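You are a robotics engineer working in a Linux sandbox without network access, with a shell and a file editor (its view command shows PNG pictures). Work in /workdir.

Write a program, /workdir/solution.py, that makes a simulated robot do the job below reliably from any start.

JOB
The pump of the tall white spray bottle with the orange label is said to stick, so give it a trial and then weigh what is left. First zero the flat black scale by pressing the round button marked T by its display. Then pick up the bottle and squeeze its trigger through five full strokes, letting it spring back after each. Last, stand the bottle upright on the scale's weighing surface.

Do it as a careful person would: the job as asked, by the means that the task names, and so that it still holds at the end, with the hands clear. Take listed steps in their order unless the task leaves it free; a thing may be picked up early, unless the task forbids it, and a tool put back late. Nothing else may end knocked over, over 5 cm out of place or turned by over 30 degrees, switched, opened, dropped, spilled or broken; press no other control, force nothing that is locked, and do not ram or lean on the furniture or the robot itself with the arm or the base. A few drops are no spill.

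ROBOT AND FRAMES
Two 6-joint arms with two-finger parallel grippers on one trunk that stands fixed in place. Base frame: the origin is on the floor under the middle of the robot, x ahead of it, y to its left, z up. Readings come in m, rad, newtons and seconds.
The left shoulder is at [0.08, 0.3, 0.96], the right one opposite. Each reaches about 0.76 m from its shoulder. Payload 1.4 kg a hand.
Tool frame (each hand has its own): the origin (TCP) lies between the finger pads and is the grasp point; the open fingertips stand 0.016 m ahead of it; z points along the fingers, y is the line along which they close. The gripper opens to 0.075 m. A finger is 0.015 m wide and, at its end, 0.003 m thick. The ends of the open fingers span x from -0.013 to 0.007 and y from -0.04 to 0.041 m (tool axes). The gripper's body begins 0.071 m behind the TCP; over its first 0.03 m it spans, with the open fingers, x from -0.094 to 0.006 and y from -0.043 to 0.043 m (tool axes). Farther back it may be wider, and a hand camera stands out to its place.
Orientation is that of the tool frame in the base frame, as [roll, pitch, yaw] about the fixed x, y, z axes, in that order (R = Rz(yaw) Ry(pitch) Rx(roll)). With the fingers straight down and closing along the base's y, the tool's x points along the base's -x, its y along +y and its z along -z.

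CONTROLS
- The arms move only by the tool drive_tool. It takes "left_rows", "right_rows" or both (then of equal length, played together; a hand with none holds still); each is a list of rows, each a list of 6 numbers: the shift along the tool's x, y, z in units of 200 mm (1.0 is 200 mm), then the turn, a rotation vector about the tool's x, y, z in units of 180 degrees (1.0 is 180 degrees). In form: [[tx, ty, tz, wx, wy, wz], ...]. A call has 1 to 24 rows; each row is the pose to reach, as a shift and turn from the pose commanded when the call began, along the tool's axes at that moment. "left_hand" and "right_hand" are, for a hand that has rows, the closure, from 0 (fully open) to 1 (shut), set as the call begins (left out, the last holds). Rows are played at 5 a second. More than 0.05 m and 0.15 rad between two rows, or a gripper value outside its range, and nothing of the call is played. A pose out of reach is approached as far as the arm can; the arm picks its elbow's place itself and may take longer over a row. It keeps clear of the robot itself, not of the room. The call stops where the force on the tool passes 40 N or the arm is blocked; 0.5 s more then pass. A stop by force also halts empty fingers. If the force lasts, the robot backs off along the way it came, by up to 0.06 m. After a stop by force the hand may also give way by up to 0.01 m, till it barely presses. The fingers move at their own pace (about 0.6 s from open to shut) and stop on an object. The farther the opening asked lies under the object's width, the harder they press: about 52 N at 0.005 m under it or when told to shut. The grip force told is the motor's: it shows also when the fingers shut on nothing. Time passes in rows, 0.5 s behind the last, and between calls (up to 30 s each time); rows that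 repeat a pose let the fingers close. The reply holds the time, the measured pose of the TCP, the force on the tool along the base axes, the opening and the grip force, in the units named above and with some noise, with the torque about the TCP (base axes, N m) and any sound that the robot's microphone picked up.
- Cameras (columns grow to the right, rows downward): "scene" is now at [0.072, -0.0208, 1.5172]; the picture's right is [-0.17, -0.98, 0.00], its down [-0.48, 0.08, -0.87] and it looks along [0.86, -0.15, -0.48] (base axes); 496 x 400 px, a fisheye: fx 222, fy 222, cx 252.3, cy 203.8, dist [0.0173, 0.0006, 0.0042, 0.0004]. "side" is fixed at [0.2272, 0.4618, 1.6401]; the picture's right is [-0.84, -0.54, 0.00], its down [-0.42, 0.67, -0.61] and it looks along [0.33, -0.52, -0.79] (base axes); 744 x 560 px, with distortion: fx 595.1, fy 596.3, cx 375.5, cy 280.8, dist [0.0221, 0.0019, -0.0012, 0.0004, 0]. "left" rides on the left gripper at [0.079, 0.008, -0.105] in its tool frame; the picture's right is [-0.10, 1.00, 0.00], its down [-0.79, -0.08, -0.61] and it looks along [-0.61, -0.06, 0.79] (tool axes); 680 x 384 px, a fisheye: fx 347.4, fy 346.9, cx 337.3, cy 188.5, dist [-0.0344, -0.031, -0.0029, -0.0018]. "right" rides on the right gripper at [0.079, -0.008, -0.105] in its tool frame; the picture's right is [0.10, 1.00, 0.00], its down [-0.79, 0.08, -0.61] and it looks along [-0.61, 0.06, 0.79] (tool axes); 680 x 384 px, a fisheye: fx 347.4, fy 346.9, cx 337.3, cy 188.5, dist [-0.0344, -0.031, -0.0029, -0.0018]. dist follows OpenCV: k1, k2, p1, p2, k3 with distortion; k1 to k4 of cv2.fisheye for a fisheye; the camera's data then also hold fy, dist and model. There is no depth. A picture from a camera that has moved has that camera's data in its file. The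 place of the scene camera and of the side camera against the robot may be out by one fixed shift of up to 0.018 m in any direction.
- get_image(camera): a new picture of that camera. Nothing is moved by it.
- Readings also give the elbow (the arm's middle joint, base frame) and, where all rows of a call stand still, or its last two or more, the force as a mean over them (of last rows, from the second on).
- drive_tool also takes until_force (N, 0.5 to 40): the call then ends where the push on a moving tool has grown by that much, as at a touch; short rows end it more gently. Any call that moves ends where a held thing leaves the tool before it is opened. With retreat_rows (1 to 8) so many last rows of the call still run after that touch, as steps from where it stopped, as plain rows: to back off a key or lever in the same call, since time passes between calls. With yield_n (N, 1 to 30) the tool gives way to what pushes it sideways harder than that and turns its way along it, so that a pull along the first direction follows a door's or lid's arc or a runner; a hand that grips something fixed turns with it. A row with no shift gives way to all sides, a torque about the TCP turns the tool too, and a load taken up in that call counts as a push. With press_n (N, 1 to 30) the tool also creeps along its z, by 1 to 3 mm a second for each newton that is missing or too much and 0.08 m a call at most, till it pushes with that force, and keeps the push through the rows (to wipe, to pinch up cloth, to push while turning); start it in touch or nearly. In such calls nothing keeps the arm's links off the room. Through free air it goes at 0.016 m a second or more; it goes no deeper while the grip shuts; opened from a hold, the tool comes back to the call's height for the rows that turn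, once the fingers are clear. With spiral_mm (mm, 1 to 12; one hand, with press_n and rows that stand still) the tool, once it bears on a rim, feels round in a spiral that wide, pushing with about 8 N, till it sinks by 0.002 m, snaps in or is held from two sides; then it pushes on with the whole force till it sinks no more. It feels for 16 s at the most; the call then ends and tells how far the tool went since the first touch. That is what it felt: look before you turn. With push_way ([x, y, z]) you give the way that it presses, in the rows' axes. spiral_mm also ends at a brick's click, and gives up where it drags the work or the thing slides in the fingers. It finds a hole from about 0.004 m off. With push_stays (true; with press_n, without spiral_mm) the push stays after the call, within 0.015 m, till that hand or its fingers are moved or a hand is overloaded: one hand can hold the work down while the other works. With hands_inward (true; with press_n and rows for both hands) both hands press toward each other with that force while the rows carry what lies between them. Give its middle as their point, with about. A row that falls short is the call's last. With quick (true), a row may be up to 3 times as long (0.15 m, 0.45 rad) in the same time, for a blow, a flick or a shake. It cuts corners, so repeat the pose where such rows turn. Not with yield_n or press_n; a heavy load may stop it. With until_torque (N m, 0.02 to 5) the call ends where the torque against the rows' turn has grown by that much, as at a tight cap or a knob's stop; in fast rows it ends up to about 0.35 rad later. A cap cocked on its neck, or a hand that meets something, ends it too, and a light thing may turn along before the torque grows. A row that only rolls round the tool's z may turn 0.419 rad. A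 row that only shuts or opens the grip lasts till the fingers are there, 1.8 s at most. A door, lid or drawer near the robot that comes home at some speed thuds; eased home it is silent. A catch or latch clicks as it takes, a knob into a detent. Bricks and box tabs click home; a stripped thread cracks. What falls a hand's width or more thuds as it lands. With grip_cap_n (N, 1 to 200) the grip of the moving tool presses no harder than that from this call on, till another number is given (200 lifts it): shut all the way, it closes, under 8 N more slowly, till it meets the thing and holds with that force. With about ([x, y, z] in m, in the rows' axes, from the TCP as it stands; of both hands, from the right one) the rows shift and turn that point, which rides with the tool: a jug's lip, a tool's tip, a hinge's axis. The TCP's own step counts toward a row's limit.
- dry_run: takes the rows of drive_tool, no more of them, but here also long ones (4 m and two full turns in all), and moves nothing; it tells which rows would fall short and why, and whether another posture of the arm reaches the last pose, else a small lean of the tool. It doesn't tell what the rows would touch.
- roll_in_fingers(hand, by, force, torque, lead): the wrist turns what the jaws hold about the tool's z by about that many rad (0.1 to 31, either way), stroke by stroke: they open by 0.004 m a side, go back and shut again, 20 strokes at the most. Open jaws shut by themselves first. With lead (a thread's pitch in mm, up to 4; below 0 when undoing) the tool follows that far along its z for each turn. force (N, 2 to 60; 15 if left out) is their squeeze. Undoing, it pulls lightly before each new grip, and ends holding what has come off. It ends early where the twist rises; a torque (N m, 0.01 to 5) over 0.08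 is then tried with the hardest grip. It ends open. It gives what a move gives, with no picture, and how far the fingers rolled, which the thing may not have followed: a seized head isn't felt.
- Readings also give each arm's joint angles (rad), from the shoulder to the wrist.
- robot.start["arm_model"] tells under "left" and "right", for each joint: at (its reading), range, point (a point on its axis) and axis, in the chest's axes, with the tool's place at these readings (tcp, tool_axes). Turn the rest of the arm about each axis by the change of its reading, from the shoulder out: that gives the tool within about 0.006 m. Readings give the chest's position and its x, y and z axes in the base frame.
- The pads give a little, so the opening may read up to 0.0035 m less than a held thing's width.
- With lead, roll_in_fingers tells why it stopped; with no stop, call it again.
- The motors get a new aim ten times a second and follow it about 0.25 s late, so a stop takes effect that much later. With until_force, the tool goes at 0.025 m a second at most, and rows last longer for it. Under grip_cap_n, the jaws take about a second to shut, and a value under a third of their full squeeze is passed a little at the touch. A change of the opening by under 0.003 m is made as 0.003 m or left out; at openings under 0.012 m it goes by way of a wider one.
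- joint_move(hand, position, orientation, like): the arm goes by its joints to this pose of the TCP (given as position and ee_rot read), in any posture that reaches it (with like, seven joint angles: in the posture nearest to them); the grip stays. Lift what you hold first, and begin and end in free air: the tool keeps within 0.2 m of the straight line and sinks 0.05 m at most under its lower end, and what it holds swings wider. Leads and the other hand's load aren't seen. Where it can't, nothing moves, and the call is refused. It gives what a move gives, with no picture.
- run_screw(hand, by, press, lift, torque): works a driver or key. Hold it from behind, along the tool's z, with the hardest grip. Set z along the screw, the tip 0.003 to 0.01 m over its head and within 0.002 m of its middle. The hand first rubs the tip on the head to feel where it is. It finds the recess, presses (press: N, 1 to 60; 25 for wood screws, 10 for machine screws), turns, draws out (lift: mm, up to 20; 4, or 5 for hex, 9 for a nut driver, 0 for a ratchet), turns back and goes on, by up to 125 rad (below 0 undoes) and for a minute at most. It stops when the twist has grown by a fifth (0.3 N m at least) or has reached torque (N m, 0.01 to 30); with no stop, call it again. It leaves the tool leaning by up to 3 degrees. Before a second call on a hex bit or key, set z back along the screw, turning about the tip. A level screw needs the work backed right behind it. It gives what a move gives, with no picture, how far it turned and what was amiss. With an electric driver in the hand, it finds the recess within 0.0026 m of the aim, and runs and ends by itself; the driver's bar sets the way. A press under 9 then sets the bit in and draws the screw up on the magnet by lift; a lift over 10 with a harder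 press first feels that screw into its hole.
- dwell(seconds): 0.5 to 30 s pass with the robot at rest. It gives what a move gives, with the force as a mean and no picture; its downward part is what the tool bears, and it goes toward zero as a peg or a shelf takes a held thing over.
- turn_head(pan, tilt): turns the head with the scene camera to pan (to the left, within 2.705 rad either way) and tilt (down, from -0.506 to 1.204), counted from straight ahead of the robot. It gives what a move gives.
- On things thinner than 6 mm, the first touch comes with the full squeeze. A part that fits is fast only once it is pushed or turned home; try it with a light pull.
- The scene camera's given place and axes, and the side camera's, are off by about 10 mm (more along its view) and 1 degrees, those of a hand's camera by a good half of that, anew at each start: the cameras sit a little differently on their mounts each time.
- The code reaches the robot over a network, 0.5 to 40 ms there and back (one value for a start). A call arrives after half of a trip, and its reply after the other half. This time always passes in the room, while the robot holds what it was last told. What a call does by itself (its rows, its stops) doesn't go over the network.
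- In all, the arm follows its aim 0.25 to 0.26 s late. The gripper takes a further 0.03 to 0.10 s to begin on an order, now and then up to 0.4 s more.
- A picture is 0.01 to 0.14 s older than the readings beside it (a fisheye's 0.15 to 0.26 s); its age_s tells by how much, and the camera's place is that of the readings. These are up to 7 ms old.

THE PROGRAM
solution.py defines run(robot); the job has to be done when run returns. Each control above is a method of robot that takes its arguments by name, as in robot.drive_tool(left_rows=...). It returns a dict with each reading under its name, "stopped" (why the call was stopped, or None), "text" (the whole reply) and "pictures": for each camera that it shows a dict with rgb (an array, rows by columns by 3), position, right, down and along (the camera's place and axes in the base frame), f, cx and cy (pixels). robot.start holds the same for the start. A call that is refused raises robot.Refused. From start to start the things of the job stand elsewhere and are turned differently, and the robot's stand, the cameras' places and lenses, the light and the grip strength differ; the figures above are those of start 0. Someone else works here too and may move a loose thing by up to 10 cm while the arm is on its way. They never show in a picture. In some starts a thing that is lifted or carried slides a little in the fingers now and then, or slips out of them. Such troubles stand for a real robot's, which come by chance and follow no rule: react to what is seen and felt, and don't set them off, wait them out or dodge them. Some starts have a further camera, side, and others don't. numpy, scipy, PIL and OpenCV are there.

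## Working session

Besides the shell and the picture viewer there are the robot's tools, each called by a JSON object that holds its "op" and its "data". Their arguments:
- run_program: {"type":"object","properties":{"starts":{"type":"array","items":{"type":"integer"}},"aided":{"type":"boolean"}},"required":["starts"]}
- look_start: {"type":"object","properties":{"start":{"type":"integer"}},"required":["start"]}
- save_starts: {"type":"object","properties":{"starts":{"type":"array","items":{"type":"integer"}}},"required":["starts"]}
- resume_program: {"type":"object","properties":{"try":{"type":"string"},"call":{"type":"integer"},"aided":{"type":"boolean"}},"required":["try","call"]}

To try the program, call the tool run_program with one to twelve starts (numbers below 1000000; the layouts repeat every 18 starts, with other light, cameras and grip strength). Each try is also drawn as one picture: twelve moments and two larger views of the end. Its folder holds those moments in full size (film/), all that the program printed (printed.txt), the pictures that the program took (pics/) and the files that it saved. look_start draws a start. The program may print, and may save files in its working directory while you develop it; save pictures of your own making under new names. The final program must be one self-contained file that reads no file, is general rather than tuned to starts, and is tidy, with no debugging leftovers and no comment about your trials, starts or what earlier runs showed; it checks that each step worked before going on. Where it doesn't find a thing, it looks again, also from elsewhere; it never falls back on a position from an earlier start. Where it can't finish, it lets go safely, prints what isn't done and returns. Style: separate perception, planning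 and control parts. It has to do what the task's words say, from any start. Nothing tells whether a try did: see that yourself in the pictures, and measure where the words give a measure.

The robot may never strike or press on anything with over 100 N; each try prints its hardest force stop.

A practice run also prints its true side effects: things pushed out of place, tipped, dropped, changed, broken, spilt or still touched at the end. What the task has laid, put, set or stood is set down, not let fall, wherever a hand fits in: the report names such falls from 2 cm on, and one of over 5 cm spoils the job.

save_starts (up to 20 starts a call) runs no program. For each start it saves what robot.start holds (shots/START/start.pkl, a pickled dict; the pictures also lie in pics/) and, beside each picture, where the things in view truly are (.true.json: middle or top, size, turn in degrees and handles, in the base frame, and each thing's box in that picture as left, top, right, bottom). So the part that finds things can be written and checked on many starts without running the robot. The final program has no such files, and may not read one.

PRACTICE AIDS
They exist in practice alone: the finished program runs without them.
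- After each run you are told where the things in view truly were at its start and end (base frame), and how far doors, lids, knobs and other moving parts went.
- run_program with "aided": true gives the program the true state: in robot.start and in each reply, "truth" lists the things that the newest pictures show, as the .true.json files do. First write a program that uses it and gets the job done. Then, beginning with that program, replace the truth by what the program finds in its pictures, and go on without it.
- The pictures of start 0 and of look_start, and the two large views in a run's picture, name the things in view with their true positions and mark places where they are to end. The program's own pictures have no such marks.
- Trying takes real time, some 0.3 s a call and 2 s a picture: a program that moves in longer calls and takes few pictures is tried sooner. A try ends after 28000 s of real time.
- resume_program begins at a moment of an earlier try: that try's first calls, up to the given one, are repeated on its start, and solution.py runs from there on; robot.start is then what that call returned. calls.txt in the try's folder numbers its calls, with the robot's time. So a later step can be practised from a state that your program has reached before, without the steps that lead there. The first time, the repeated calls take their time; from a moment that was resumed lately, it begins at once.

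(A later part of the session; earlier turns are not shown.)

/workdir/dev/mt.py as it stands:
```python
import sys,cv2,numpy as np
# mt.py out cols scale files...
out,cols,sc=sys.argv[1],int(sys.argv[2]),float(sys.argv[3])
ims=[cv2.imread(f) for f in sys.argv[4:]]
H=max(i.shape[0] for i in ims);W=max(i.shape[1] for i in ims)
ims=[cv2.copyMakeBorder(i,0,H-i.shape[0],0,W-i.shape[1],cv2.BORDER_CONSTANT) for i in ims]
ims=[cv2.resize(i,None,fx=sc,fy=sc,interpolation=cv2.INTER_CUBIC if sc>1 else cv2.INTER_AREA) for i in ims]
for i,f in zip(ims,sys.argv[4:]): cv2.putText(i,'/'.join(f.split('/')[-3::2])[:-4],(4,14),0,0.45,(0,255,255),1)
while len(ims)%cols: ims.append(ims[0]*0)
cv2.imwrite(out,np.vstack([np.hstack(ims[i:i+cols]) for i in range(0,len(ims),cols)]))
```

```bash
cd /workdir; wc -l src/*.py; cat src/g_control.py
```

```text
   89 src/a_geom.py
  190 src/b_view.py
   39 src/c_models.py
  162 src/d_things.py
  213 src/e_search.py
  247 src/f_plan.py
  285 src/g_control.py
  280 src/h_job.py
 1505 total
# ======================================================================== control

class Rig:
    """The robot with its newest readings, and the number of clicks heard so far."""

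    def __init__(self, robot):
        self.robot, self.readings, self.clicks = robot, robot.start, 0
        self.left, self.right = self.hands = Hand(self, "left"), Hand(self, "right")

    def ask(self, control, **arguments):
        reply = getattr(self.robot, control)(**arguments)
        self.clicks += str(reply.get("heard")).count("click")
        if control != "get_image":
            self.readings = reply
        return reply

    def picture(self, camera):
        return self.ask("get_image", camera=camera)["pictures"][camera]

    def look(self, point):
        """A view from the head toward a point, with the robot's arms left out."""
        way = unit(point - self.robot.start["pictures"]["scene"]["position"])
        self.ask("turn_head", pan=float(heading_of(way)), tilt=float(np.arcsin(-way[2])))
        view = View(self.picture("scene"))
        for hand in self.hands:
            hand.hide_from(view)
        return view


class Hand:
    """One arm with its gripper and camera. Poses are those that this arm's readings give."""
    FREE, CAREFUL = (0.04, 0.13), (0.02, 0.08)     # longest step of a row: m, rad
    MOST_ROWS, LOADED_ROWS = 24, 15
    FULL_SQUEEZE = 200

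    def __init__(self, rig, name):
        self.rig, self.name = rig, name
        start = rig.readings
        self.arm = Arm(start["arm_model"][name], pose(start["chest position"], np.transpose(start["chest axes"])))
        self.nominal = inverse(self.pose) @ View(start["pictures"][name]).pose
        self.mount = calibrate_mount(start["pictures"][name], self.nominal, self.opening)
        self.aim, self.aim_known, self.lift = self.pose, True, 0.0
        self.span, self.squeeze = WIDEST, self.FULL_SQUEEZE
        self.rest = pose(self.arm.shoulder + [0.25, 0, 0.09], hand_axes(0, rad(35)))

    def reading(self, key):
        return self.rig.readings[f"{self.name}_{key}"]

    @property
    def pose(self):
        return pose(self.reading("position"), Rotation.from_euler("xyz", self.reading("ee_rot")).as_matrix())

    @property
    def angles(self):
        return self.arm.solve(self.pose, np.array(self.reading("joint angles"))[self.arm.used])[0]

    @property
    def trim(self):
        """How far the joints' aims lead them, beyond what the force of lifting explains."""
        angles = self.angles
        return self.arm.solve(self.aim, angles)[0] - angles - self.arm.effort(angles, self.lift)

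    @property
    def opening(self):
        return self.reading("opening")

    @property
    def at_rest(self):
        return np.linalg.norm(self.pose[:3, 3] - self.rest[:3, 3]) < 0.03

    def calibrate(self):
        fit = calibrate_mount(self.rig.picture(self.name), self.nominal, self.opening)
        self.mount = max(self.mount, fit, key=lambda mount: mount.match)

    def look(self):
        """A view from this hand, with its own fingers left out."""
        view = View(self.rig.picture(self.name))
        tool = view.pose @ inverse(self.nominal)
        view.pose = tool @ self.mount.pose
        hide_gripper(view, tool, self.opening)
        return view

    def hide_from(self, view):
        joints = self.arm.forward(self.angles)[2]
        ball = unit(np.mgrid[-1:2, -1:2, -1:2].reshape(3, -1).T)
        for middle, radius in zip(apply(self.pose, HAND_BALLS[:, :3]), HAND_BALLS[:, 3]):
            view.hide(middle + (radius + 0.005) * ball, 1)
        for a, b in zip(joints[1:3], joints[2:4]):
            view.hide(np.vstack([a + 0.055 * ball, b + 0.055 * ball]), 1)

    def play(self, poses, lift=None, opening=None, trim=None):
        """Drive the tool through poses while the force with which it lifts changes to `lift`. The joints' aims lead
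        by what that force takes, and by `trim`: by default, whatever else they lead by now."""
        lifts = np.linspace(self.lift, self.lift if lift is None else lift, len(poses) + 1)[1:]
        trim = self.trim if trim is None else trim
        angles, aims = self.angles, []
        for target, force in zip(poses, lifts):
            angles, miss = self.arm.solve(target, angles)
            if miss > 0.03:
                raise Setback(f"a pose is out of the {self.name} arm's reach")
            aims.append(angles + trim + self.arm.effort(angles, force))
        self.lift, self.span = lifts[-1], opening or self.span
        self._target = poses[-1]  #DBG
        if self.lift > 0:
            for first in range(0, len(aims), self.LOADED_ROWS):
                self.drive(self.arm.from_above(aims[first:first + self.LOADED_ROWS]), opening)
        else:
            self.drive(aims, opening)

    def drive(self, aims, opening):
        """Command the tool poses that these joint aims give."""
        path = [self.aim]
        for aim in aims + aims[-1:]:
            path += divided(path[-1], self.arm.forward(np.clip(aim, *self.arm.limits.T))[0], 0.045, 0.14)
        grip = {} if opening is None else {f"{self.name}_hand": 1 - opening / WIDEST, "grip_cap_n": self.squeeze}
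        for first in range(1, len(path), self.MOST_ROWS):
            part = path[first:first + self.MOST_ROWS]
            rows = [(twist(inverse(self.aim) @ T) / np.repeat([0.2, np.pi], 3)).tolist() for T in part]
            self.rig.ask("drive_tool", **{f"{self.name}_rows": rows}, **grip)
            self.aim = part[-1]
            log('play', self.name, target=self._target, got=self.pose, rows=len(rows), options=f'L{self.lift:.1f} lag{np.linalg.norm(twist(inverse(self.aim) @ self.pose)[3:]):.3f}' if self.lift else '')  #DBG
            if self.rig.readings["stopped"]:
                self.aim, self.aim_known, self.lift = self.pose, False, 0.0
                raise Setback(f"the {self.name} arm was stopped: {self.rig.readings['stopped']}")

    def move(self, *targets, pace=FREE, **options):
        poses = [self.pose]
        for target in targets:
            poses += between(poses[-1], target, *pace)
        self.play(poses[1:], **options)

    def settle(self, target, within=0.002, pace=CAREFUL):
        """Move to a pose, and make up for what the soft joints fall short."""
        for _ in range(4):
            error = twist(inverse(self.pose) @ target)
            if np.linalg.norm(error[:3]) < within and np.linalg.norm(error[3:]) < rad(1) + 5 * within:
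                return
            self.move(target, pace=pace)

    def grip(self, opening, squeeze=FULL_SQUEEZE):
        self.squeeze = squeeze
        self.play([self.pose] * 2, opening=opening)

    def weigh(self):
        """Book what the joints give way by as the force of lifting."""
        per_newton = self.arm.effort(self.angles, 1.0)
        self.lift += self.trim @ per_newton / (per_newton @ per_newton)

    def go_round(self, target, centre, **options):
        """Move to a pose without coming nearer to what stands at `centre`."""
        self.move(*around(self.pose, target, centre), **options)

    def inspect(self, point, low=False):
        """A view of a point of the bench from close by."""
        self.move(viewing_pose(self.arm, point, low), opening=WIDEST)
        return self.look()

    def close_in(self, grasp, expected):
        """Bring the open fingers round the bottle, looking on the way. Gives the bottle's pose as last seen."""
        bottle = recognise(self.inspect(expected[:3, 3]), BOTTLE, expected, 0.04)
        self.go_round(backed(bottle @ grasp.tool, STANDOFF), bottle[:3, 3], opening=grasp.opening)
        bottle = recognise(self.look(), BOTTLE, bottle, 0.03)
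        for distance, within in ((0.06, 0.008), (0.025, 0.005), (0, 0.0035)):
            for _ in range(4):
                self.arm.note_error(expected @ grasp.tool, bottle @ grasp.tool)
                self.settle(backed(bottle @ grasp.tool, distance), within / 2)
                bottle = recognise(self.look(), BOTTLE, bottle, 2 * within)
                if np.linalg.norm((backed(bottle @ grasp.tool, distance) - self.pose)[:3, 3]) < within:
                    break
            else:
                raise Setback("the fingers did not come round the bottle")
        log('tcp in bottle', mm((inverse(bottle) @ self.pose)[:3, 3]) + dg(turn_vector((inverse(bottle @ grasp.tool) @ self.pose)[:3, :3])))  #DBG
        return bottle

    def withdraw(self):
        """Let go of what is between the fingers, and draw them straight back."""
        if 0.005 < self.opening < self.span - 0.004:
            self.grip(self.span)
        self.lift = 0.0
        if not self.at_rest:
            self.move(backed(self.pose, STANDOFF), pace=self.CAREFUL)
        if not self.aim_known:      # a stop has reset the command; an arm that is free stands where that is
            self.aim, self.aim_known = self.pose, True

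    def go_home(self):
        if not self.at_rest:
            self.go_round(self.rest, backed(self.pose, -STANDOFF)[:3, 3], opening=WIDEST)


class Hold:
    """A hand's hold on the bottle. Poses of the bottle are those that this hand's readings give."""
    MOST_SLIDE = 0.01
    LIFTING_SQUEEZE = 26    # enough to carry the bottle by its head

    def __init__(self, hand, grasp, bottle):
        self.hand, self.grasp, self.home, self.unloaded = hand, grasp, bottle, hand.trim
        self.held = inverse(hand.pose) @ bottle @ upright((0, 0, 0), grasp.skew * grasp.flat)
        self.base = None    # while the bottle is lifted: the nearest place where it can be stood

    @property
    def bottle(self):
        return self.hand.pose @ self.held

    @property
    def grips(self):
        return abs(self.hand.opening - self.grasp.width) < 0.008

    def feel(self):
        if not self.grips:
            raise Setback("the bottle is not in the fingers")

    def check(self):
        """Make sure that the bottle is in the fingers, and see how it sits there."""
        self.feel()
        self.held = inverse(self.hand.pose) @ recognise(self.hand.look(), BOTTLE, self.bottle, 0.012)
        log('held', mm(inverse(self.held)[:3, 3]) + dg(turn_vector((inverse(self.held @ self.grasp.tool))[:3, :3])) + _truth())  #DBG
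        self.check_slide()

    def check_slide(self, since_last_look=0.0):
        if inverse(self.held)[2, 3] - self.grasp.point[2] + since_last_look > self.MOST_SLIDE:
            raise Setback("the bottle has slid in the fingers")

    def take(self):
        self.hand.grip(0, self.LIFTING_SQUEEZE if self.grasp.flat else Hand.FULL_SQUEEZE)
        self.check()

    def spin(self, place):
        """Turn the bottle while it stands."""
        self.hand.move(place @ inverse(self.held), pace=self.hand.CAREFUL, trim=self.unloaded)
        self.feel()

    def lift(self):
        """Pull upward harder until the bottle comes off its base, and raise it a little."""
        hand, start, self.base = self.hand, self.hand.pose, self.home
        for force in np.arange(4, 16, 1.5):
            hand.play([start] * 3, lift=force, trim=self.unloaded)
            if hand.pose[2, 3] > start[2, 3] + 0.014:
                break
        self.rise_to(start[2, 3] + 0.025)
        hand.weigh()
        self.check()

    def rise_to(self, height):
        self.hand.settle(shifted(self.hand.pose, max(0, height - self.hand.pose[2, 3]) * UP), 0.01)

    def carry(self, place, height):
        """Bring the bottle to this height over a place, rising before it goes sideways."""
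        target = shifted(place, height * UP) @ inverse(self.held)
        self.rise_to(target[2, 3])
        self.hand.move(target, pace=self.hand.CAREFUL)
        self.hand.settle(target, 0.007)
        self.base = place
        self.check()

    def put_down(self, place):
        """Lower the bottle until its base bears it."""
        tool = place @ inverse(self.held)
        self.hand.settle(shifted(tool, 0.008 * UP), 0.006)
        self.hand.play([tool] * 6, lift=-2, trim=self.unloaded)
        self.base = None

    def put_back(self):
        """Stand a lifted bottle on the nearest safe place, whichever way it points now."""
        if self.base is not None and self.grips:
            place = moved_like(self.base, self.base, pose(self.base[:3, 3], self.bottle[:3, :3]))
            if np.linalg.norm((self.bottle - place)[:2, 3]) > 0.03:
                self.hand.settle(shifted(place, (CARRYING_HEIGHT + SCALE.HEIGHT) * UP) @ inverse(self.held), 0.01)
            self.put_down(place)

    def release(self):
        """Open the fingers; at the collar, centre them on it before they open fully beside the trigger."""
        hand, grasp = self.hand, self.grasp
        if self.grips and hand.lift > 0:
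            hand.play([hand.pose] * 10, lift=-2)
        if self.grips and not grasp.flat:
            bottle = self.bottle
            hand.grip(grasp.width + 0.012)
            for _ in range(3):
                bottle = recognise(hand.look(), BOTTLE, bottle, 0.012)
                centred = pose(apply(bottle, grasp.point), hand.pose[:3, :3])
                log('freeing', mm((inverse(bottle) @ hand.pose)[:3, 3]) + dg(turn_vector((inverse(bottle @ grasp.tool) @ hand.pose)[:3, :3])) + _truth())  #DBG
                if np.linalg.norm((centred - hand.pose)[:3, 3]) < 0.005:
                    break
                hand.settle(centred, 0.003)
        hand.grip(grasp.opening)
```

```bash
cd /workdir; cat src/h_job.py; cat src/f_plan.py
```

```text
# ======================================================================== the job

class Job:
    """The steps of the job and how far they have got. `scale`, `bottle` and `spots` are as the head last saw them."""
    STROKES = 5
    MOST_STEPS, MOST_SETBACKS, MOST_VAIN_SURVEYS = 30, 10, 3
    ALL_ROUND = rad(np.arange(0, 360, 45))
    LEVELS = np.array([0.18, 0.1, 0.02])    # how far below the shoulders the scale is sought

    def __init__(self, robot):
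        self.rig = Rig(robot)
        self.holder, self.pumper = self.rig.hands
        self.scale = self.bottle = self.spots = self.hold = None
        self.front, self.offsets, self.presses = np.inf, [], []
        self.setbacks = self.vain_surveys = 0      # in a row
        self.zeroed, self.strokes, self.weighed = False, 0, False

    def undone(self):
        steps = {"zeroing the scale": self.zeroed,
                 f"{self.STROKES - self.strokes} strokes of the trigger": self.strokes == self.STROKES,
                 "standing the bottle on the scale": self.weighed}
        return [step for step, done in steps.items() if not done]

    def work(self):
        """Take step after step until the job is done, or too many have failed in a row."""
        for _ in range(self.MOST_STEPS):
            self.setbacks = 0 if self.attempt(self.advance) else self.setbacks + 1
            if self.setbacks:
                self.let_go()
            if not self.undone() or self.setbacks == self.MOST_SETBACKS or self.vain_surveys == self.MOST_VAIN_SURVEYS:
                break
        self.attempt(self.clear_hands)

    def advance(self):
        """Look at how things stand, and take the next step."""
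        self.survey()
        if not self.zeroed:
            self.zero_scale()
        elif self.strokes == self.STROKES and self.is_on_scale():
            self.weighed = True
        else:
            self.handle_bottle()

    def clear_hands(self, but=None):
        for hand in self.rig.hands:
            if hand is not but:
                hand.go_home()

    def overviews(self):
        """Views of the bench: from the head, turned several ways, then from each hand."""
        ahead = (self.holder.arm.shoulder + self.pumper.arm.shoulder) / 2 + [0.57, -0.05, -0.06]
        for aside in (0.0, -0.25, 0.25):
            self.clear_hands()
            yield self.rig.look(ahead + [0, aside, 0])
        for aside, hand in product((-0.1, 0.1), self.rig.hands):
            self.clear_hands()
            hand.move(lookout_pose(hand.arm, ahead + [0, aside, 0]))
            yield hand.look()

    def survey(self):
        """Find the scale, the bottle and bare bench; look from elsewhere if one of them does not show."""
        if self.scale is None:
            self.clear_hands()
            for hand in self.rig.hands:
                hand.calibrate()
        scale, heights = Fit(None), self.holder.arm.shoulder[2] - self.LEVELS
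        for view in self.overviews():
            scale = max(scale, search_scale(view, heights), key=lambda fit: fit.match)
            scale.pose is None or shot(view, SCALE, scale, 'scenescale')  #DBG
            if scale.match < SCALE.least_match:
                continue
            self.scale = levelled(scale.pose)
            for fit in search_bottle(view, self.scale[2, 3] - SCALE.HEIGHT)[:3]:
                shot(view, BOTTLE, fit, 'scenebottle')  #DBG
                try:
                    self.bottle = self.confirm(on_its_base(view, self.scale, levelled(fit.pose)))
                except Setback:
                    continue
                self.front = min(self.front, self.scale[0, 3] - SCALE.HALF[0], self.bottle[0, 3] - 0.015)
                self.spots, self.vain_surveys = free_spots(view, self.scale, self.bottle, self.front), 0
                return
        self.vain_surveys += 1
        raise Setback("the scale was not found" if self.scale is None else "the bottle was not found standing")

    def confirm(self, bottle):
        """Check from close by that the bottle is at a place, and which way it points."""
        hand = min(self.rig.hands, key=lambda hand: np.linalg.norm(hand.arm.shoulder - bottle[:3, 3]))
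        self.clear_hands(but=hand)
        seen = recognise(hand.inspect(bottle[:3, 3]), BOTTLE, bottle, 0.03, self.ALL_ROUND)
        if np.linalg.norm(displacement(BOTTLE, seen, bottle)) > 0.08:
            raise Setback("the bottle is elsewhere")
        return upright(bottle[:3, 3], heading_of(seen[:3, 0]))

    def check_unmoved(self, model, seen, expected):
        """A thing that a hand does not find where the head saw it has been moved, unless the cameras have
        disagreed by as much before."""
        offset = displacement(model, seen, expected)
        usual = np.linalg.norm(offset) < 0.04 or any(np.linalg.norm(offset - old) < 0.02 for old in self.offsets)
        self.offsets.append(offset)
        log('offset', mm(offset))  #DBG
        if not usual:
            raise Setback(f"the {model.name} has been moved")

    def zero_scale(self):
        """Press the T button, and see that the display reads zero with the hand off the scale."""
        plans = {hand: plan_press(hand.arm, self.scale, self.bottle, self.presses) for hand in self.rig.hands}
        hand = max(plans, key=plans.get)
        way = plans[hand][1:]
        self.presses.append(way[0])
        log('press', hand.name + dg(way))  #DBG
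        self.clear_hands()
        scale = self.hover_over_button(hand, way)
        self.press_button(hand, way, scale)
        view = hand.inspect(apply(self.scale, SCALE.DISPLAY.mean(0)), low=True)
        hand.go_home()
        self.zeroed = reads_zero(view, recognise(view, SCALE, scale, 0.04))
        if not self.zeroed:
            raise Setback("the display does not read zero")

    def press_button(self, hand, way, scale):
        """Press with the shut fingers, harder until the button clicks, and then home; and draw back."""
        before = self.rig.clicks
        hand.settle(pressing_pose(scale, *way, 0.012))
        scale = refined(hand.look(), SCALE, scale)
        hand.settle(pressing_pose(scale, *way, 0.004))
        touch, trim = pressing_pose(scale, *way), hand.trim
        for force in (3, 6, 10, 16, 25):
            hand.play([touch] * 4, lift=-force, trim=trim)
            if self.rig.clicks > before:
                hand.play([touch] * 4, lift=-force - 4, trim=trim)
                break
        hand.look()  #DBG
        hand.play([touch] * 4, lift=0, trim=trim)
        hand.move(backed(shifted(touch, 0.04 * UP), 0.06), pace=hand.CAREFUL, trim=trim)
        if self.rig.clicks == before:
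            raise Setback("the button did not click")

    def hover_over_button(self, hand, way):
        """Bring the fingertip over the button with the T, looking on the way. Gives the scale's pose as last seen."""
        scale, high = self.scale, pressing_pose(self.scale, *way, 0.06)
        hand.move(shifted(high, -0.05 * unit(high[:3, 2] * [1, 1, 0])), opening=0)
        for slack in (0.04, 0.015, 0.015, 0.015):
            view = hand.look()
            scale = recognise(view, SCALE, scale, slack)
            self.check_unmoved(SCALE, scale, self.scale)
            if not shows_mark(view, scale):
                raise Setback("the T does not show on the button")
            hover = pressing_pose(scale, *way, 0.03)
            if np.linalg.norm((hover - hand.pose)[:3, 3]) < 0.008:
                return scale
            hand.settle(hover)
        raise Setback("the fingertip did not come over the button")

    def handle_bottle(self):
        """Take the bottle: to pump and weigh it or, while it points the wrong way for that, to stand it anew."""
        hands = {hand.arm: hand for hand in self.rig.hands}
        place = plan_work_place(self.holder.arm, self.pumper.arm, HEAD_REAR, self.spots, self.bottle, STANDING_ROOM)
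        arm, grasp, stand = plan_fetch(self.holder.arm, hands, self.bottle, place)
        log('PLAN', f'{hands[arm].name} grasp{dg([grasp.heading, grasp.skew, grasp.pitch])} place{mm(place[:3, 3])} stand{None if stand is None else mm(stand[:2, 3] - self.bottle[:2, 3]) + dg(heading_of(stand[:3, 0]))}')  #DBG
        hand = hands[arm]
        self.clear_hands(but=hand)
        seen = hand.close_in(grasp, self.bottle)
        self.check_unmoved(BOTTLE, seen, self.bottle)
        hold = self.hold = Hold(hand, grasp, seen)
        hold.take()
        if stand is None:
            hold.lift()
            if self.strokes < self.STROKES:
                self.pump()
            hold.put_down(self.carry_to_scale())
        elif np.allclose(stand[:3, 3], self.bottle[:3, 3]):
            stand[:3, 3] = roomier(self.spots, stand[:3, 3])
            hold.spin(moved_like(hold.home, self.bottle, stand))
        else:
            hold.lift()
            hold.carry(self.as_held(stand), CARRYING_HEIGHT)
            hold.put_down(self.as_held(stand))
        hold.release()
        self.hold = None
        hand.withdraw()

    def as_held(self, place):
        """A pose of the bottle that the head sees, as the readings of the holding arm will give it."""
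        T = moved_like(self.hold.home, self.bottle, place)
        T[:2, 3] = place[:2, 3] + np.clip((T - place)[:2, 3], -0.03, 0.03)
        return T

    def pump(self):
        """Hold the bottle up; with the free hand, pinch its trigger against its collar and let it go again."""
        hand, hold = self.pumper, self.hold
        place = plan_work_place(hold.hand.arm, hand.arm, hold.grasp.varied(hold.grasp.pitch), self.spots, self.bottle,
                                PUMPING_ROOM)
        log('PLAN', f'pump {mm(place[:3, 3])}{dg(heading_of(place[:3, 0]))}')  #DBG
        hold.carry(self.as_held(place), CARRYING_HEIGHT)
        hold.carry(self.as_held(place), PUMPING_HEIGHT)
        bottle = hand.close_in(TRIGGER_PINCH, shifted(place, PUMPING_HEIGHT * UP))
        hanging = (hold.hand.pose - bottle)[2, 3]
        while self.strokes < self.STROKES:
            hold.feel()
            clicks = self.rig.clicks
            hand.grip(0)
            full = self.rig.clicks > clicks or self.see_trigger(bottle)[1] > rad(19)
            self.strokes += full
            log('STROKE', f'{self.strokes} {hand.opening} {self.rig.clicks - clicks}')  #DBG
            hand.grip(WIDEST)
            if not full:
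                raise Setback("the trigger did not go through a full stroke")
            bottle = self.await_trigger(bottle)
            hold.check_slide((hold.hand.pose - bottle)[2, 3] - hanging)
            hand.settle(bottle @ TRIGGER_PINCH.tool)
        hand.withdraw()
        hand.go_home()

    def see_trigger(self, bottle):
        """The bottle's pose, and by how much its trigger is pulled."""
        view = self.pumper.look()
        bottle = recognise(view, BOTTLE, bottle, 0.008)
        log('tcp in bottle', mm((inverse(bottle) @ self.pumper.pose)[:3, 3]))  #DBG
        return bottle, trigger_pull(view, bottle)

    def await_trigger(self, bottle):
        """Wait until the trigger is seen to have sprung back. Gives the bottle's pose."""
        for _ in range(4):
            self.rig.ask("dwell", seconds=0.5)
            self.hold.feel()
            bottle, pull = self.see_trigger(bottle)
            if pull < rad(5):
                return bottle
        raise Setback("the trigger did not spring back")

    def carry_to_scale(self):
        """Bring the bottle over the weighing surface, with the free hand looking on. Gives the pose to stand it at."""
        hold = self.hold
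        stand = plan_standing(hold.hand.arm, self.scale, hold.held)
        on_scale, stand = inverse(self.scale) @ stand, self.as_held(stand)
        hold.carry(stand, CARRYING_HEIGHT)
        for _ in range(4):
            view = self.pumper.inspect(apply(self.scale, SCALE.PAN), low=True)
            bottle = recognise(view, BOTTLE, hold.bottle, 0.04)
            view.hide(BOTTLE.surface(bottle))
            goal = recognise(view, SCALE, self.scale, 0.05) @ on_scale
            stand = hold.bottle @ inverse(bottle) @ goal
            log('off', mm((inverse(goal) @ bottle)[:3, 3]) + dg(turn_vector((inverse(goal) @ bottle)[:3, :3])))  #DBG
            if np.linalg.norm((inverse(goal) @ bottle)[:2, 3]) < 0.012:
                return stand
            hold.carry(stand, 0.02)
        raise Setback("the bottle did not come over the weighing surface")

    def is_on_scale(self):
        if np.linalg.norm((inverse(self.scale) @ self.bottle)[:2, 3]) > SCALE.HALF[0]:
            return False
        self.clear_hands(but=self.holder)
        view = self.holder.inspect(self.bottle[:3, 3], low=True)
        bottle = recognise(view, BOTTLE, self.bottle, 0.04)
        view.hide(BOTTLE.surface(bottle))
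        return stands_on_pan(recognise(view, SCALE, self.scale, 0.04), bottle)

    def let_go(self):
        """After a setback: stand a lifted bottle on a safe place, and draw both hands back."""
        hold, self.hold = self.hold, None
        steps = [hand.withdraw for hand in self.rig.hands if hold is None or hand is not hold.hand]
        if hold is not None:
            steps += [hold.put_back, hold.release, hold.hand.withdraw]
        for step in steps:
            self.attempt(step)

    def attempt(self, step):
        try:
            step()
            return True
        except (Setback, self.rig.robot.Refused) as setback:
            print(f"Setback: {setback}")
            log('SETBACK', setback)  #DBG
            return False


def run(robot):
    job = Job(robot)
    job.work()
    print("Not done: " + ", ".join(job.undone()) if job.undone() else "Done.")
# ======================================================================== planning

class Arm:
    """Kinematics of one arm, in the base frame."""
    ELBOW = 2
    STIFFNESS = np.array([80, 80, 80, 10, 10, 10])      # N m per rad
    STICKING = 0.035                                    # rad that an aim can change by before its joint follows

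    def __init__(self, model, chest):
        self.used = [i for i, axis in enumerate(model["axis"]) if np.linalg.norm(axis) > 0.5]
        self.at, self.limits = np.array(model["at"])[self.used], np.array(model["range"])[self.used]
        self.points = apply(chest, np.array(model["point"])[self.used])
        self.axes = unit(np.array(model["axis"])[self.used]) @ chest[:3, :3].T
        self.tool = chest @ pose(model["tcp"], Rotation.from_matrix(np.transpose(model["tool_axes"])).as_matrix())
        self.shoulder = self.points[1]
        upper, fore = np.diff(self.points[1:4], axis=0)
        self.straight = self.at[self.ELBOW] - np.arccos(unit(upper) @ unit(fore))
        self.error = np.eye(4)

    def forward(self, angles):
        """The tool's pose, its change with each joint (6 x 6), and a point on each joint."""
        T, points, axes = np.eye(4), [], []
        for point, axis, R in zip(self.points, self.axes, turn(self.axes * (angles - self.at)[:, None])):
            points.append(apply(T, point))
            axes.append(T[:3, :3] @ axis)
            T = T @ pose(point - R @ point, R)
        T = T @ self.tool
        return T, np.c_[np.cross(axes, T[:3, 3] - points), axes].T, np.array(points)

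    def solve(self, target, angles):
        """Joint angles for a pose, sought from these, and by how much they miss it."""
        weights = np.repeat([1, 0.2], 3)
        for _ in range(25):
            T, J, _ = self.forward(angles)
            error = weights * np.r_[target[:3, 3] - T[:3, 3], turn_vector(target[:3, :3] @ T[:3, :3].T)]
            if np.linalg.norm(error) < 2e-5:
                break
            J = J * weights[:, None]
            urge = J.T @ error
            J[:, np.where(urge > 0, angles >= self.limits[:, 1], angles <= self.limits[:, 0])] = 0
            step = np.linalg.solve(J.T @ J + 2e-5 * np.eye(6), J.T @ error)
            angles = np.clip(angles + step * min(1, 0.5 / (abs(step).max() + 1e-9)), *self.limits.T)
        return angles, np.linalg.norm(error)

    def note_error(self, planned, needed):
        """Keep how a planned tool pose differs from the readings that it turned out to need."""
        self.error = pose(np.clip((needed - planned)[:3, 3], -0.04, 0.04), needed[:3, :3] @ planned[:3, :3].T)

    def ease(self, target):
        """How easily a planned pose is reached: the least leeway of the joints in rad, below 0 if it is too far."""
        if target[:3, 2] @ (target[:3, 3] - self.shoulder) < 0:
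            return -1.0
        angles, miss = self.solve(pose(target[:3, 3] + self.error[:3, 3], self.error[:3, :3] @ target[:3, :3]), self.at)
        leeway = min(np.min(abs(self.limits - angles[:, None])), 0.5 * (angles[self.ELBOW] - self.straight))
        return leeway if miss < 5e-4 else -miss

    def effort(self, angles, lift):
        """How far the joints' aims must lead them for the tool to push upward with this force."""
        return self.forward(angles)[1][2] * lift / self.STIFFNESS

    def from_above(self, aims):
        """Joint aims for a loaded arm that lead it a little higher and then let it sink to the last one. Friction
        then bears part of the load, and the tool comes to rest nearer to its command."""
        boost = np.clip(self.effort(aims[-1], 6), -self.STICKING, self.STICKING)
        return [aim + boost for aim in aims] + [aims[-1] + share * boost for share in (1, 0.7, 0.4, 0.15, 0)]

    def heading_to(self, point):
        return heading_of(point - self.shoulder)


# Balls that cover a hand with shut fingers: x, y, z in the tool frame, and radius.
HAND_BALLS = np.array([(0, 0, 4, 14), (-15, 0, -22, 27), (-18, -38, -62, 30), (-18, 38, -62, 30), (-68, -38, -62, 30),
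                       (-68, 38, -62, 30), (-44, 0, -110, 50), (-60, 0, -170, 60), (-44, 0, -240, 50),
                       (30, 0, -105, 22), (82, 0, -108, 28)]) / 1000
FINGERTIP = np.array([0.004, 0, 0.016])
WIDEST, STANDOFF = 0.075, 0.12


def backed(tool, distance):
    return tool @ pose((0, 0, -distance))


def clearance(tool, bottle):
    """Gap between a hand and the bottle."""
    gaps = np.linalg.norm(apply(tool, HAND_BALLS[:, :3])[:, None] - BOTTLE.surface(bottle), axis=2)
    return np.min(gaps - HAND_BALLS[:, 3:])


class Grasp:
    """A grasp with the fingers closing level, in the bottle's frame: where, from which side, the opening before it,
    the width held, and whether it is on the head's flat faces, which turn square to the fingers."""

    def __init__(self, point, heading, opening, width, flat, pitch=0.0, skew=0.0):
        self.point, self.heading, self.opening, self.width = np.array(point), heading, opening, width
        self.flat, self.pitch, self.skew = flat, pitch, skew
        self.tool = pose(point, hand_axes(heading + skew, pitch))

    def varied(self, pitch, skew=0.0):
        return Grasp(self.point, self.heading, self.opening, self.width, self.flat, pitch, skew)

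    def merit(self, arm, bottle):
        tool = bottle @ self.tool
        ease = arm.ease(tool)
        return comfort(min(ease, arm.ease(backed(tool, STANDOFF)) + 0.12) if ease > 0 else ease)


HEAD_REAR = Grasp((-0.005, 0, 0.251), 0.0, WIDEST, 0.024, True, rad(-10))
HEAD_FRONT = Grasp((0.011, 0, 0.252), np.pi, WIDEST, 0.024, True)
COLLAR_RIGHT = Grasp((0, -0.004, 0.195), np.pi / 2, 0.049, 0.032, False)
COLLAR_LEFT = Grasp((0, 0.004, 0.195), -np.pi / 2, 0.049, 0.032, False)
TRIGGER_PINCH = Grasp((0.0145, -0.004, 0.2015), np.pi / 2, WIDEST, 0.052, False, rad(-8))
# By how many steps of 10 degrees a grasp may be askew. At the collar, the head's rear end is in the way on one side.
SKEWS = {HEAD_REAR: range(-2, 3), HEAD_FRONT: range(-2, 3), COLLAR_RIGHT: (0, 1), COLLAR_LEFT: (-1, 0)}
CARRYING_HEIGHT, PUMPING_HEIGHT = 0.03, 0.07
STANDING_ROOM, PUMPING_ROOM, SHORT_WAY = 0.075, 0.06, 0.025


def comfort(ease):
    """A merit of up to 1 for the leeway of an arm's joints."""
    return np.tanh(ease / 0.3) if ease > 0 else ease - 0.5


def plan_work_place(holder, pumper, grasp, spots, bottle, room_needed):
    """Where on the bench, and which way round, one arm best lifts the bottle for the other to work its trigger."""
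    points, rooms = spots
    costs = 20 * np.maximum(0, room_needed - rooms) + 0.3 * np.linalg.norm(points - bottle[:3, 3], axis=1)
    middle = (holder.shoulder + pumper.shoulder) / 2
    tried, ways = [], []
    for i in np.argsort(costs + np.linalg.norm(points - middle, axis=1)):
        if len(tried) < 25 and all(np.linalg.norm(points[i] - other) > 0.019 for other in tried):
            tried.append(points[i])
            for aside in rad([0, -10, -20]):
                place = upright(points[i], holder.heading_to(points[i]) + aside)
                raised = shifted(place, PUMPING_HEIGHT * UP)
                ways.append((min(grasp.merit(holder, raised), TRIGGER_PINCH.merit(pumper, raised)) - costs[i], place))
    return max(ways, key=lambda way: way[0])[1]


def roomier(spots, point):
    """A point a short way from this one with more room to turn the bottle in."""
    points, rooms = spots
    distances = np.linalg.norm(points - point, axis=1)
    best = np.argmax(np.minimum(rooms, STANDING_ROOM) - 0.3 * distances - (distances > SHORT_WAY))
    return points[best] if distances[best] < SHORT_WAY else point


def plan_fetch(holder, arms, bottle, place):
    """The next step toward the holder's grasp on the head from the rear: arm, grasp, and the pose to stand the bottle
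    at for a new grasp (None if this one is the last). Any grasp turns the bottle on the spot; only one on the head
    also carries it to the work place."""
    step, step_cost, carrying_cost, skew_cost = rad(10), 0.12, 0.04, 0.07
    stands = [[upright(site[:3, 3], heading_of(bottle[:3, 0]) + k * step) for k in range(36)]
              for site in (bottle, place)]
    moves, ends = [], []
    for arm, kind, pitch in product(arms, SKEWS, rad([0, -10])):
        square = np.array([[kind.varied(pitch).merit(arm, stand) for stand in row] for row in stands])
        for skew in SKEWS[kind]:
            grasp, take = kind.varied(pitch, skew * step), np.roll(square, -skew, 1) - skew_cost * abs(skew)
            moves.append((arm, grasp, take, square if kind.flat else take))
            if arm is holder and kind is HEAD_REAR:
                ends.append((take + 0.1 * min(0, pitch / HEAD_REAR.pitch - 1), grasp))
    worth = np.max([take for take, _ in ends], 0)
    best = worth[0, 0], holder, max(ends, key=lambda end: end[0][0, 0])[1], None
    for _ in range(3):
        known = worth
        for arm, grasp, take, give in moves:
            ways = np.minimum(give, known) + 0.03 * (give + known - 2)
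            crossing = carrying_cost if grasp.flat else np.inf
            onward = np.maximum(ways.max(1), ways.max(1)[::-1] - crossing)
            gain = np.minimum(take, onward[:, None]) + 0.03 * (take + onward[:, None] - 2) - step_cost
            worth = np.maximum(worth, gain)
            if gain[0, 0] > best[0]:
                site, k = np.unravel_index(np.argmax(ways - [[0], [crossing]]), ways.shape)
                best = gain[0, 0], arm, grasp, stands[site][k]
    return best[1:]


def plan_standing(arm, scale, held):
    """The bottle's best pose on the scale's weighing surface, for an arm that holds it so."""
    places = [scale @ upright(SCALE.PAN, angle) for angle in rad(np.arange(-180, 180, 10))]
    return max(places, key=lambda place: comfort(arm.ease(shifted(place, 0.05 * UP) @ inverse(held))))


def pressing_pose(scale, heading, pitch, height=0.0):
    """The tool with its fingertip this high over the T button; `heading` counts from the scale's x."""
    axes = hand_axes(heading, pitch)
    return scale @ pose(SCALE.BUTTON + height * UP - axes @ FINGERTIP, axes)


def plan_press(arm, scale, bottle, tried):
    """Merit, heading and pitch of the best way to put this arm's fingertip on the T button. Headings near those
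    that were `tried` before count for less."""
    natural = arm.heading_to(apply(scale, SCALE.BUTTON)) - heading_of(scale[:3, 0])
    ways = []
    for aside in range(-30, 31, 10):
        for pitch in (55, 50, 46, 43, 40):
            way = natural + rad(aside), rad(pitch)
            tools = [pressing_pose(scale, *way, height) for height in (0, 0.04)]
            gap = min(clearance(tool, bottle) for tool in tools)
            merit = min(comfort(arm.ease(tools[1])), gap / 0.05, gap / 0.02 - 0.6)
            merit -= 0.001 * abs(aside) + 0.0007 * (55 - pitch) ** 2
            merit *= 0.7 ** sum(abs(wrap(way[0] - heading)) < rad(15) for heading in tried if merit > 0)
            ways.append((merit, *way))
    return max(ways)


def viewing_pose(arm, point, low=False):
    """The tool where its camera shows what stands at a point of the bench or, looking low, lies around it."""
    heading = arm.heading_to(point)
    nearest, pitch = (0.24, 52) if low else (0.2, 35)
    tools = [pose(point + 0.21 * UP - distance * hand_axes(heading, 0)[:, 2], hand_axes(heading, rad(pitch)))
             for distance in nearest + np.arange(0, 0.25, 0.02)]
    return max(tools, key=lambda tool: min(arm.ease(tool), 0.3))


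def lookout_pose(arm, point):
    """The tool where its camera shows the bench all around a point, from above and well clear of it."""
    heading = arm.heading_to(point)
    return pose(arm.shoulder + 0.27 * hand_axes(heading, 0)[:, 2] + 0.15 * UP, hand_axes(heading, rad(47)))


def divided(a, b, step, angle, timing=lambda s: s):
    """Poses from one pose to another, in steps that are on average no longer than these."""
    d = twist(inverse(a) @ b)
    count = max(1, int(np.ceil(max(np.linalg.norm(d[:3]) / step, np.linalg.norm(d[3:]) / angle))))
    return [a @ untwist(d * timing(s)) for s in np.arange(1, count + 1) / count]


def between(a, b, step, angle):
    """The same, setting off and arriving gently."""
    return divided(a, b, step / 1.5, angle / 1.5, lambda s: s * s * (3 - 2 * s))


def around(a, b, centre):
    """Way points from one tool pose to another that keep their distance from an upright axis."""
    first, last = a[:3, 3] - centre, b[:3, 3] - centre
    sweep = wrap(heading_of(last) - heading_of(first))
    back = upright(centre, -sweep) @ pose(-centre) @ b
    count = int(abs(sweep) / rad(25)) + 1
    return [upright(centre, s * sweep) @ pose(-centre) @ a @ untwist(s * twist(inverse(a) @ back))
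            for s in np.arange(1, count + 1) / count]


def moved_like(T, start, end):
    """A pose, moved and turned about the vertical as much as from `start` to `end`."""
    angle = heading_of(end[:3, 0]) - heading_of(start[:3, 0])
    return pose(T[:3, 3] + end[:3, 3] - start[:3, 3], turn(UP * angle) @ T[:3, :3])
```

```bash
cd /workdir; rm -f v/a.png; P=runs/035_start659/pics; python3 dev/mt.py v/a.png 2 1.0 $P/056_left.png $P/058_left.png $P/063_left.png $P/070_scene.png; ls runs/035_start659/film
```

```text
00_0s.png
01_34s.png
02_72s.png
03_115s.png
04_191s.png
05_272s.png
06_447s.png
07_600s.png
08_799s.png
09_847s.png
10_993s.png
11_1153s.png
```

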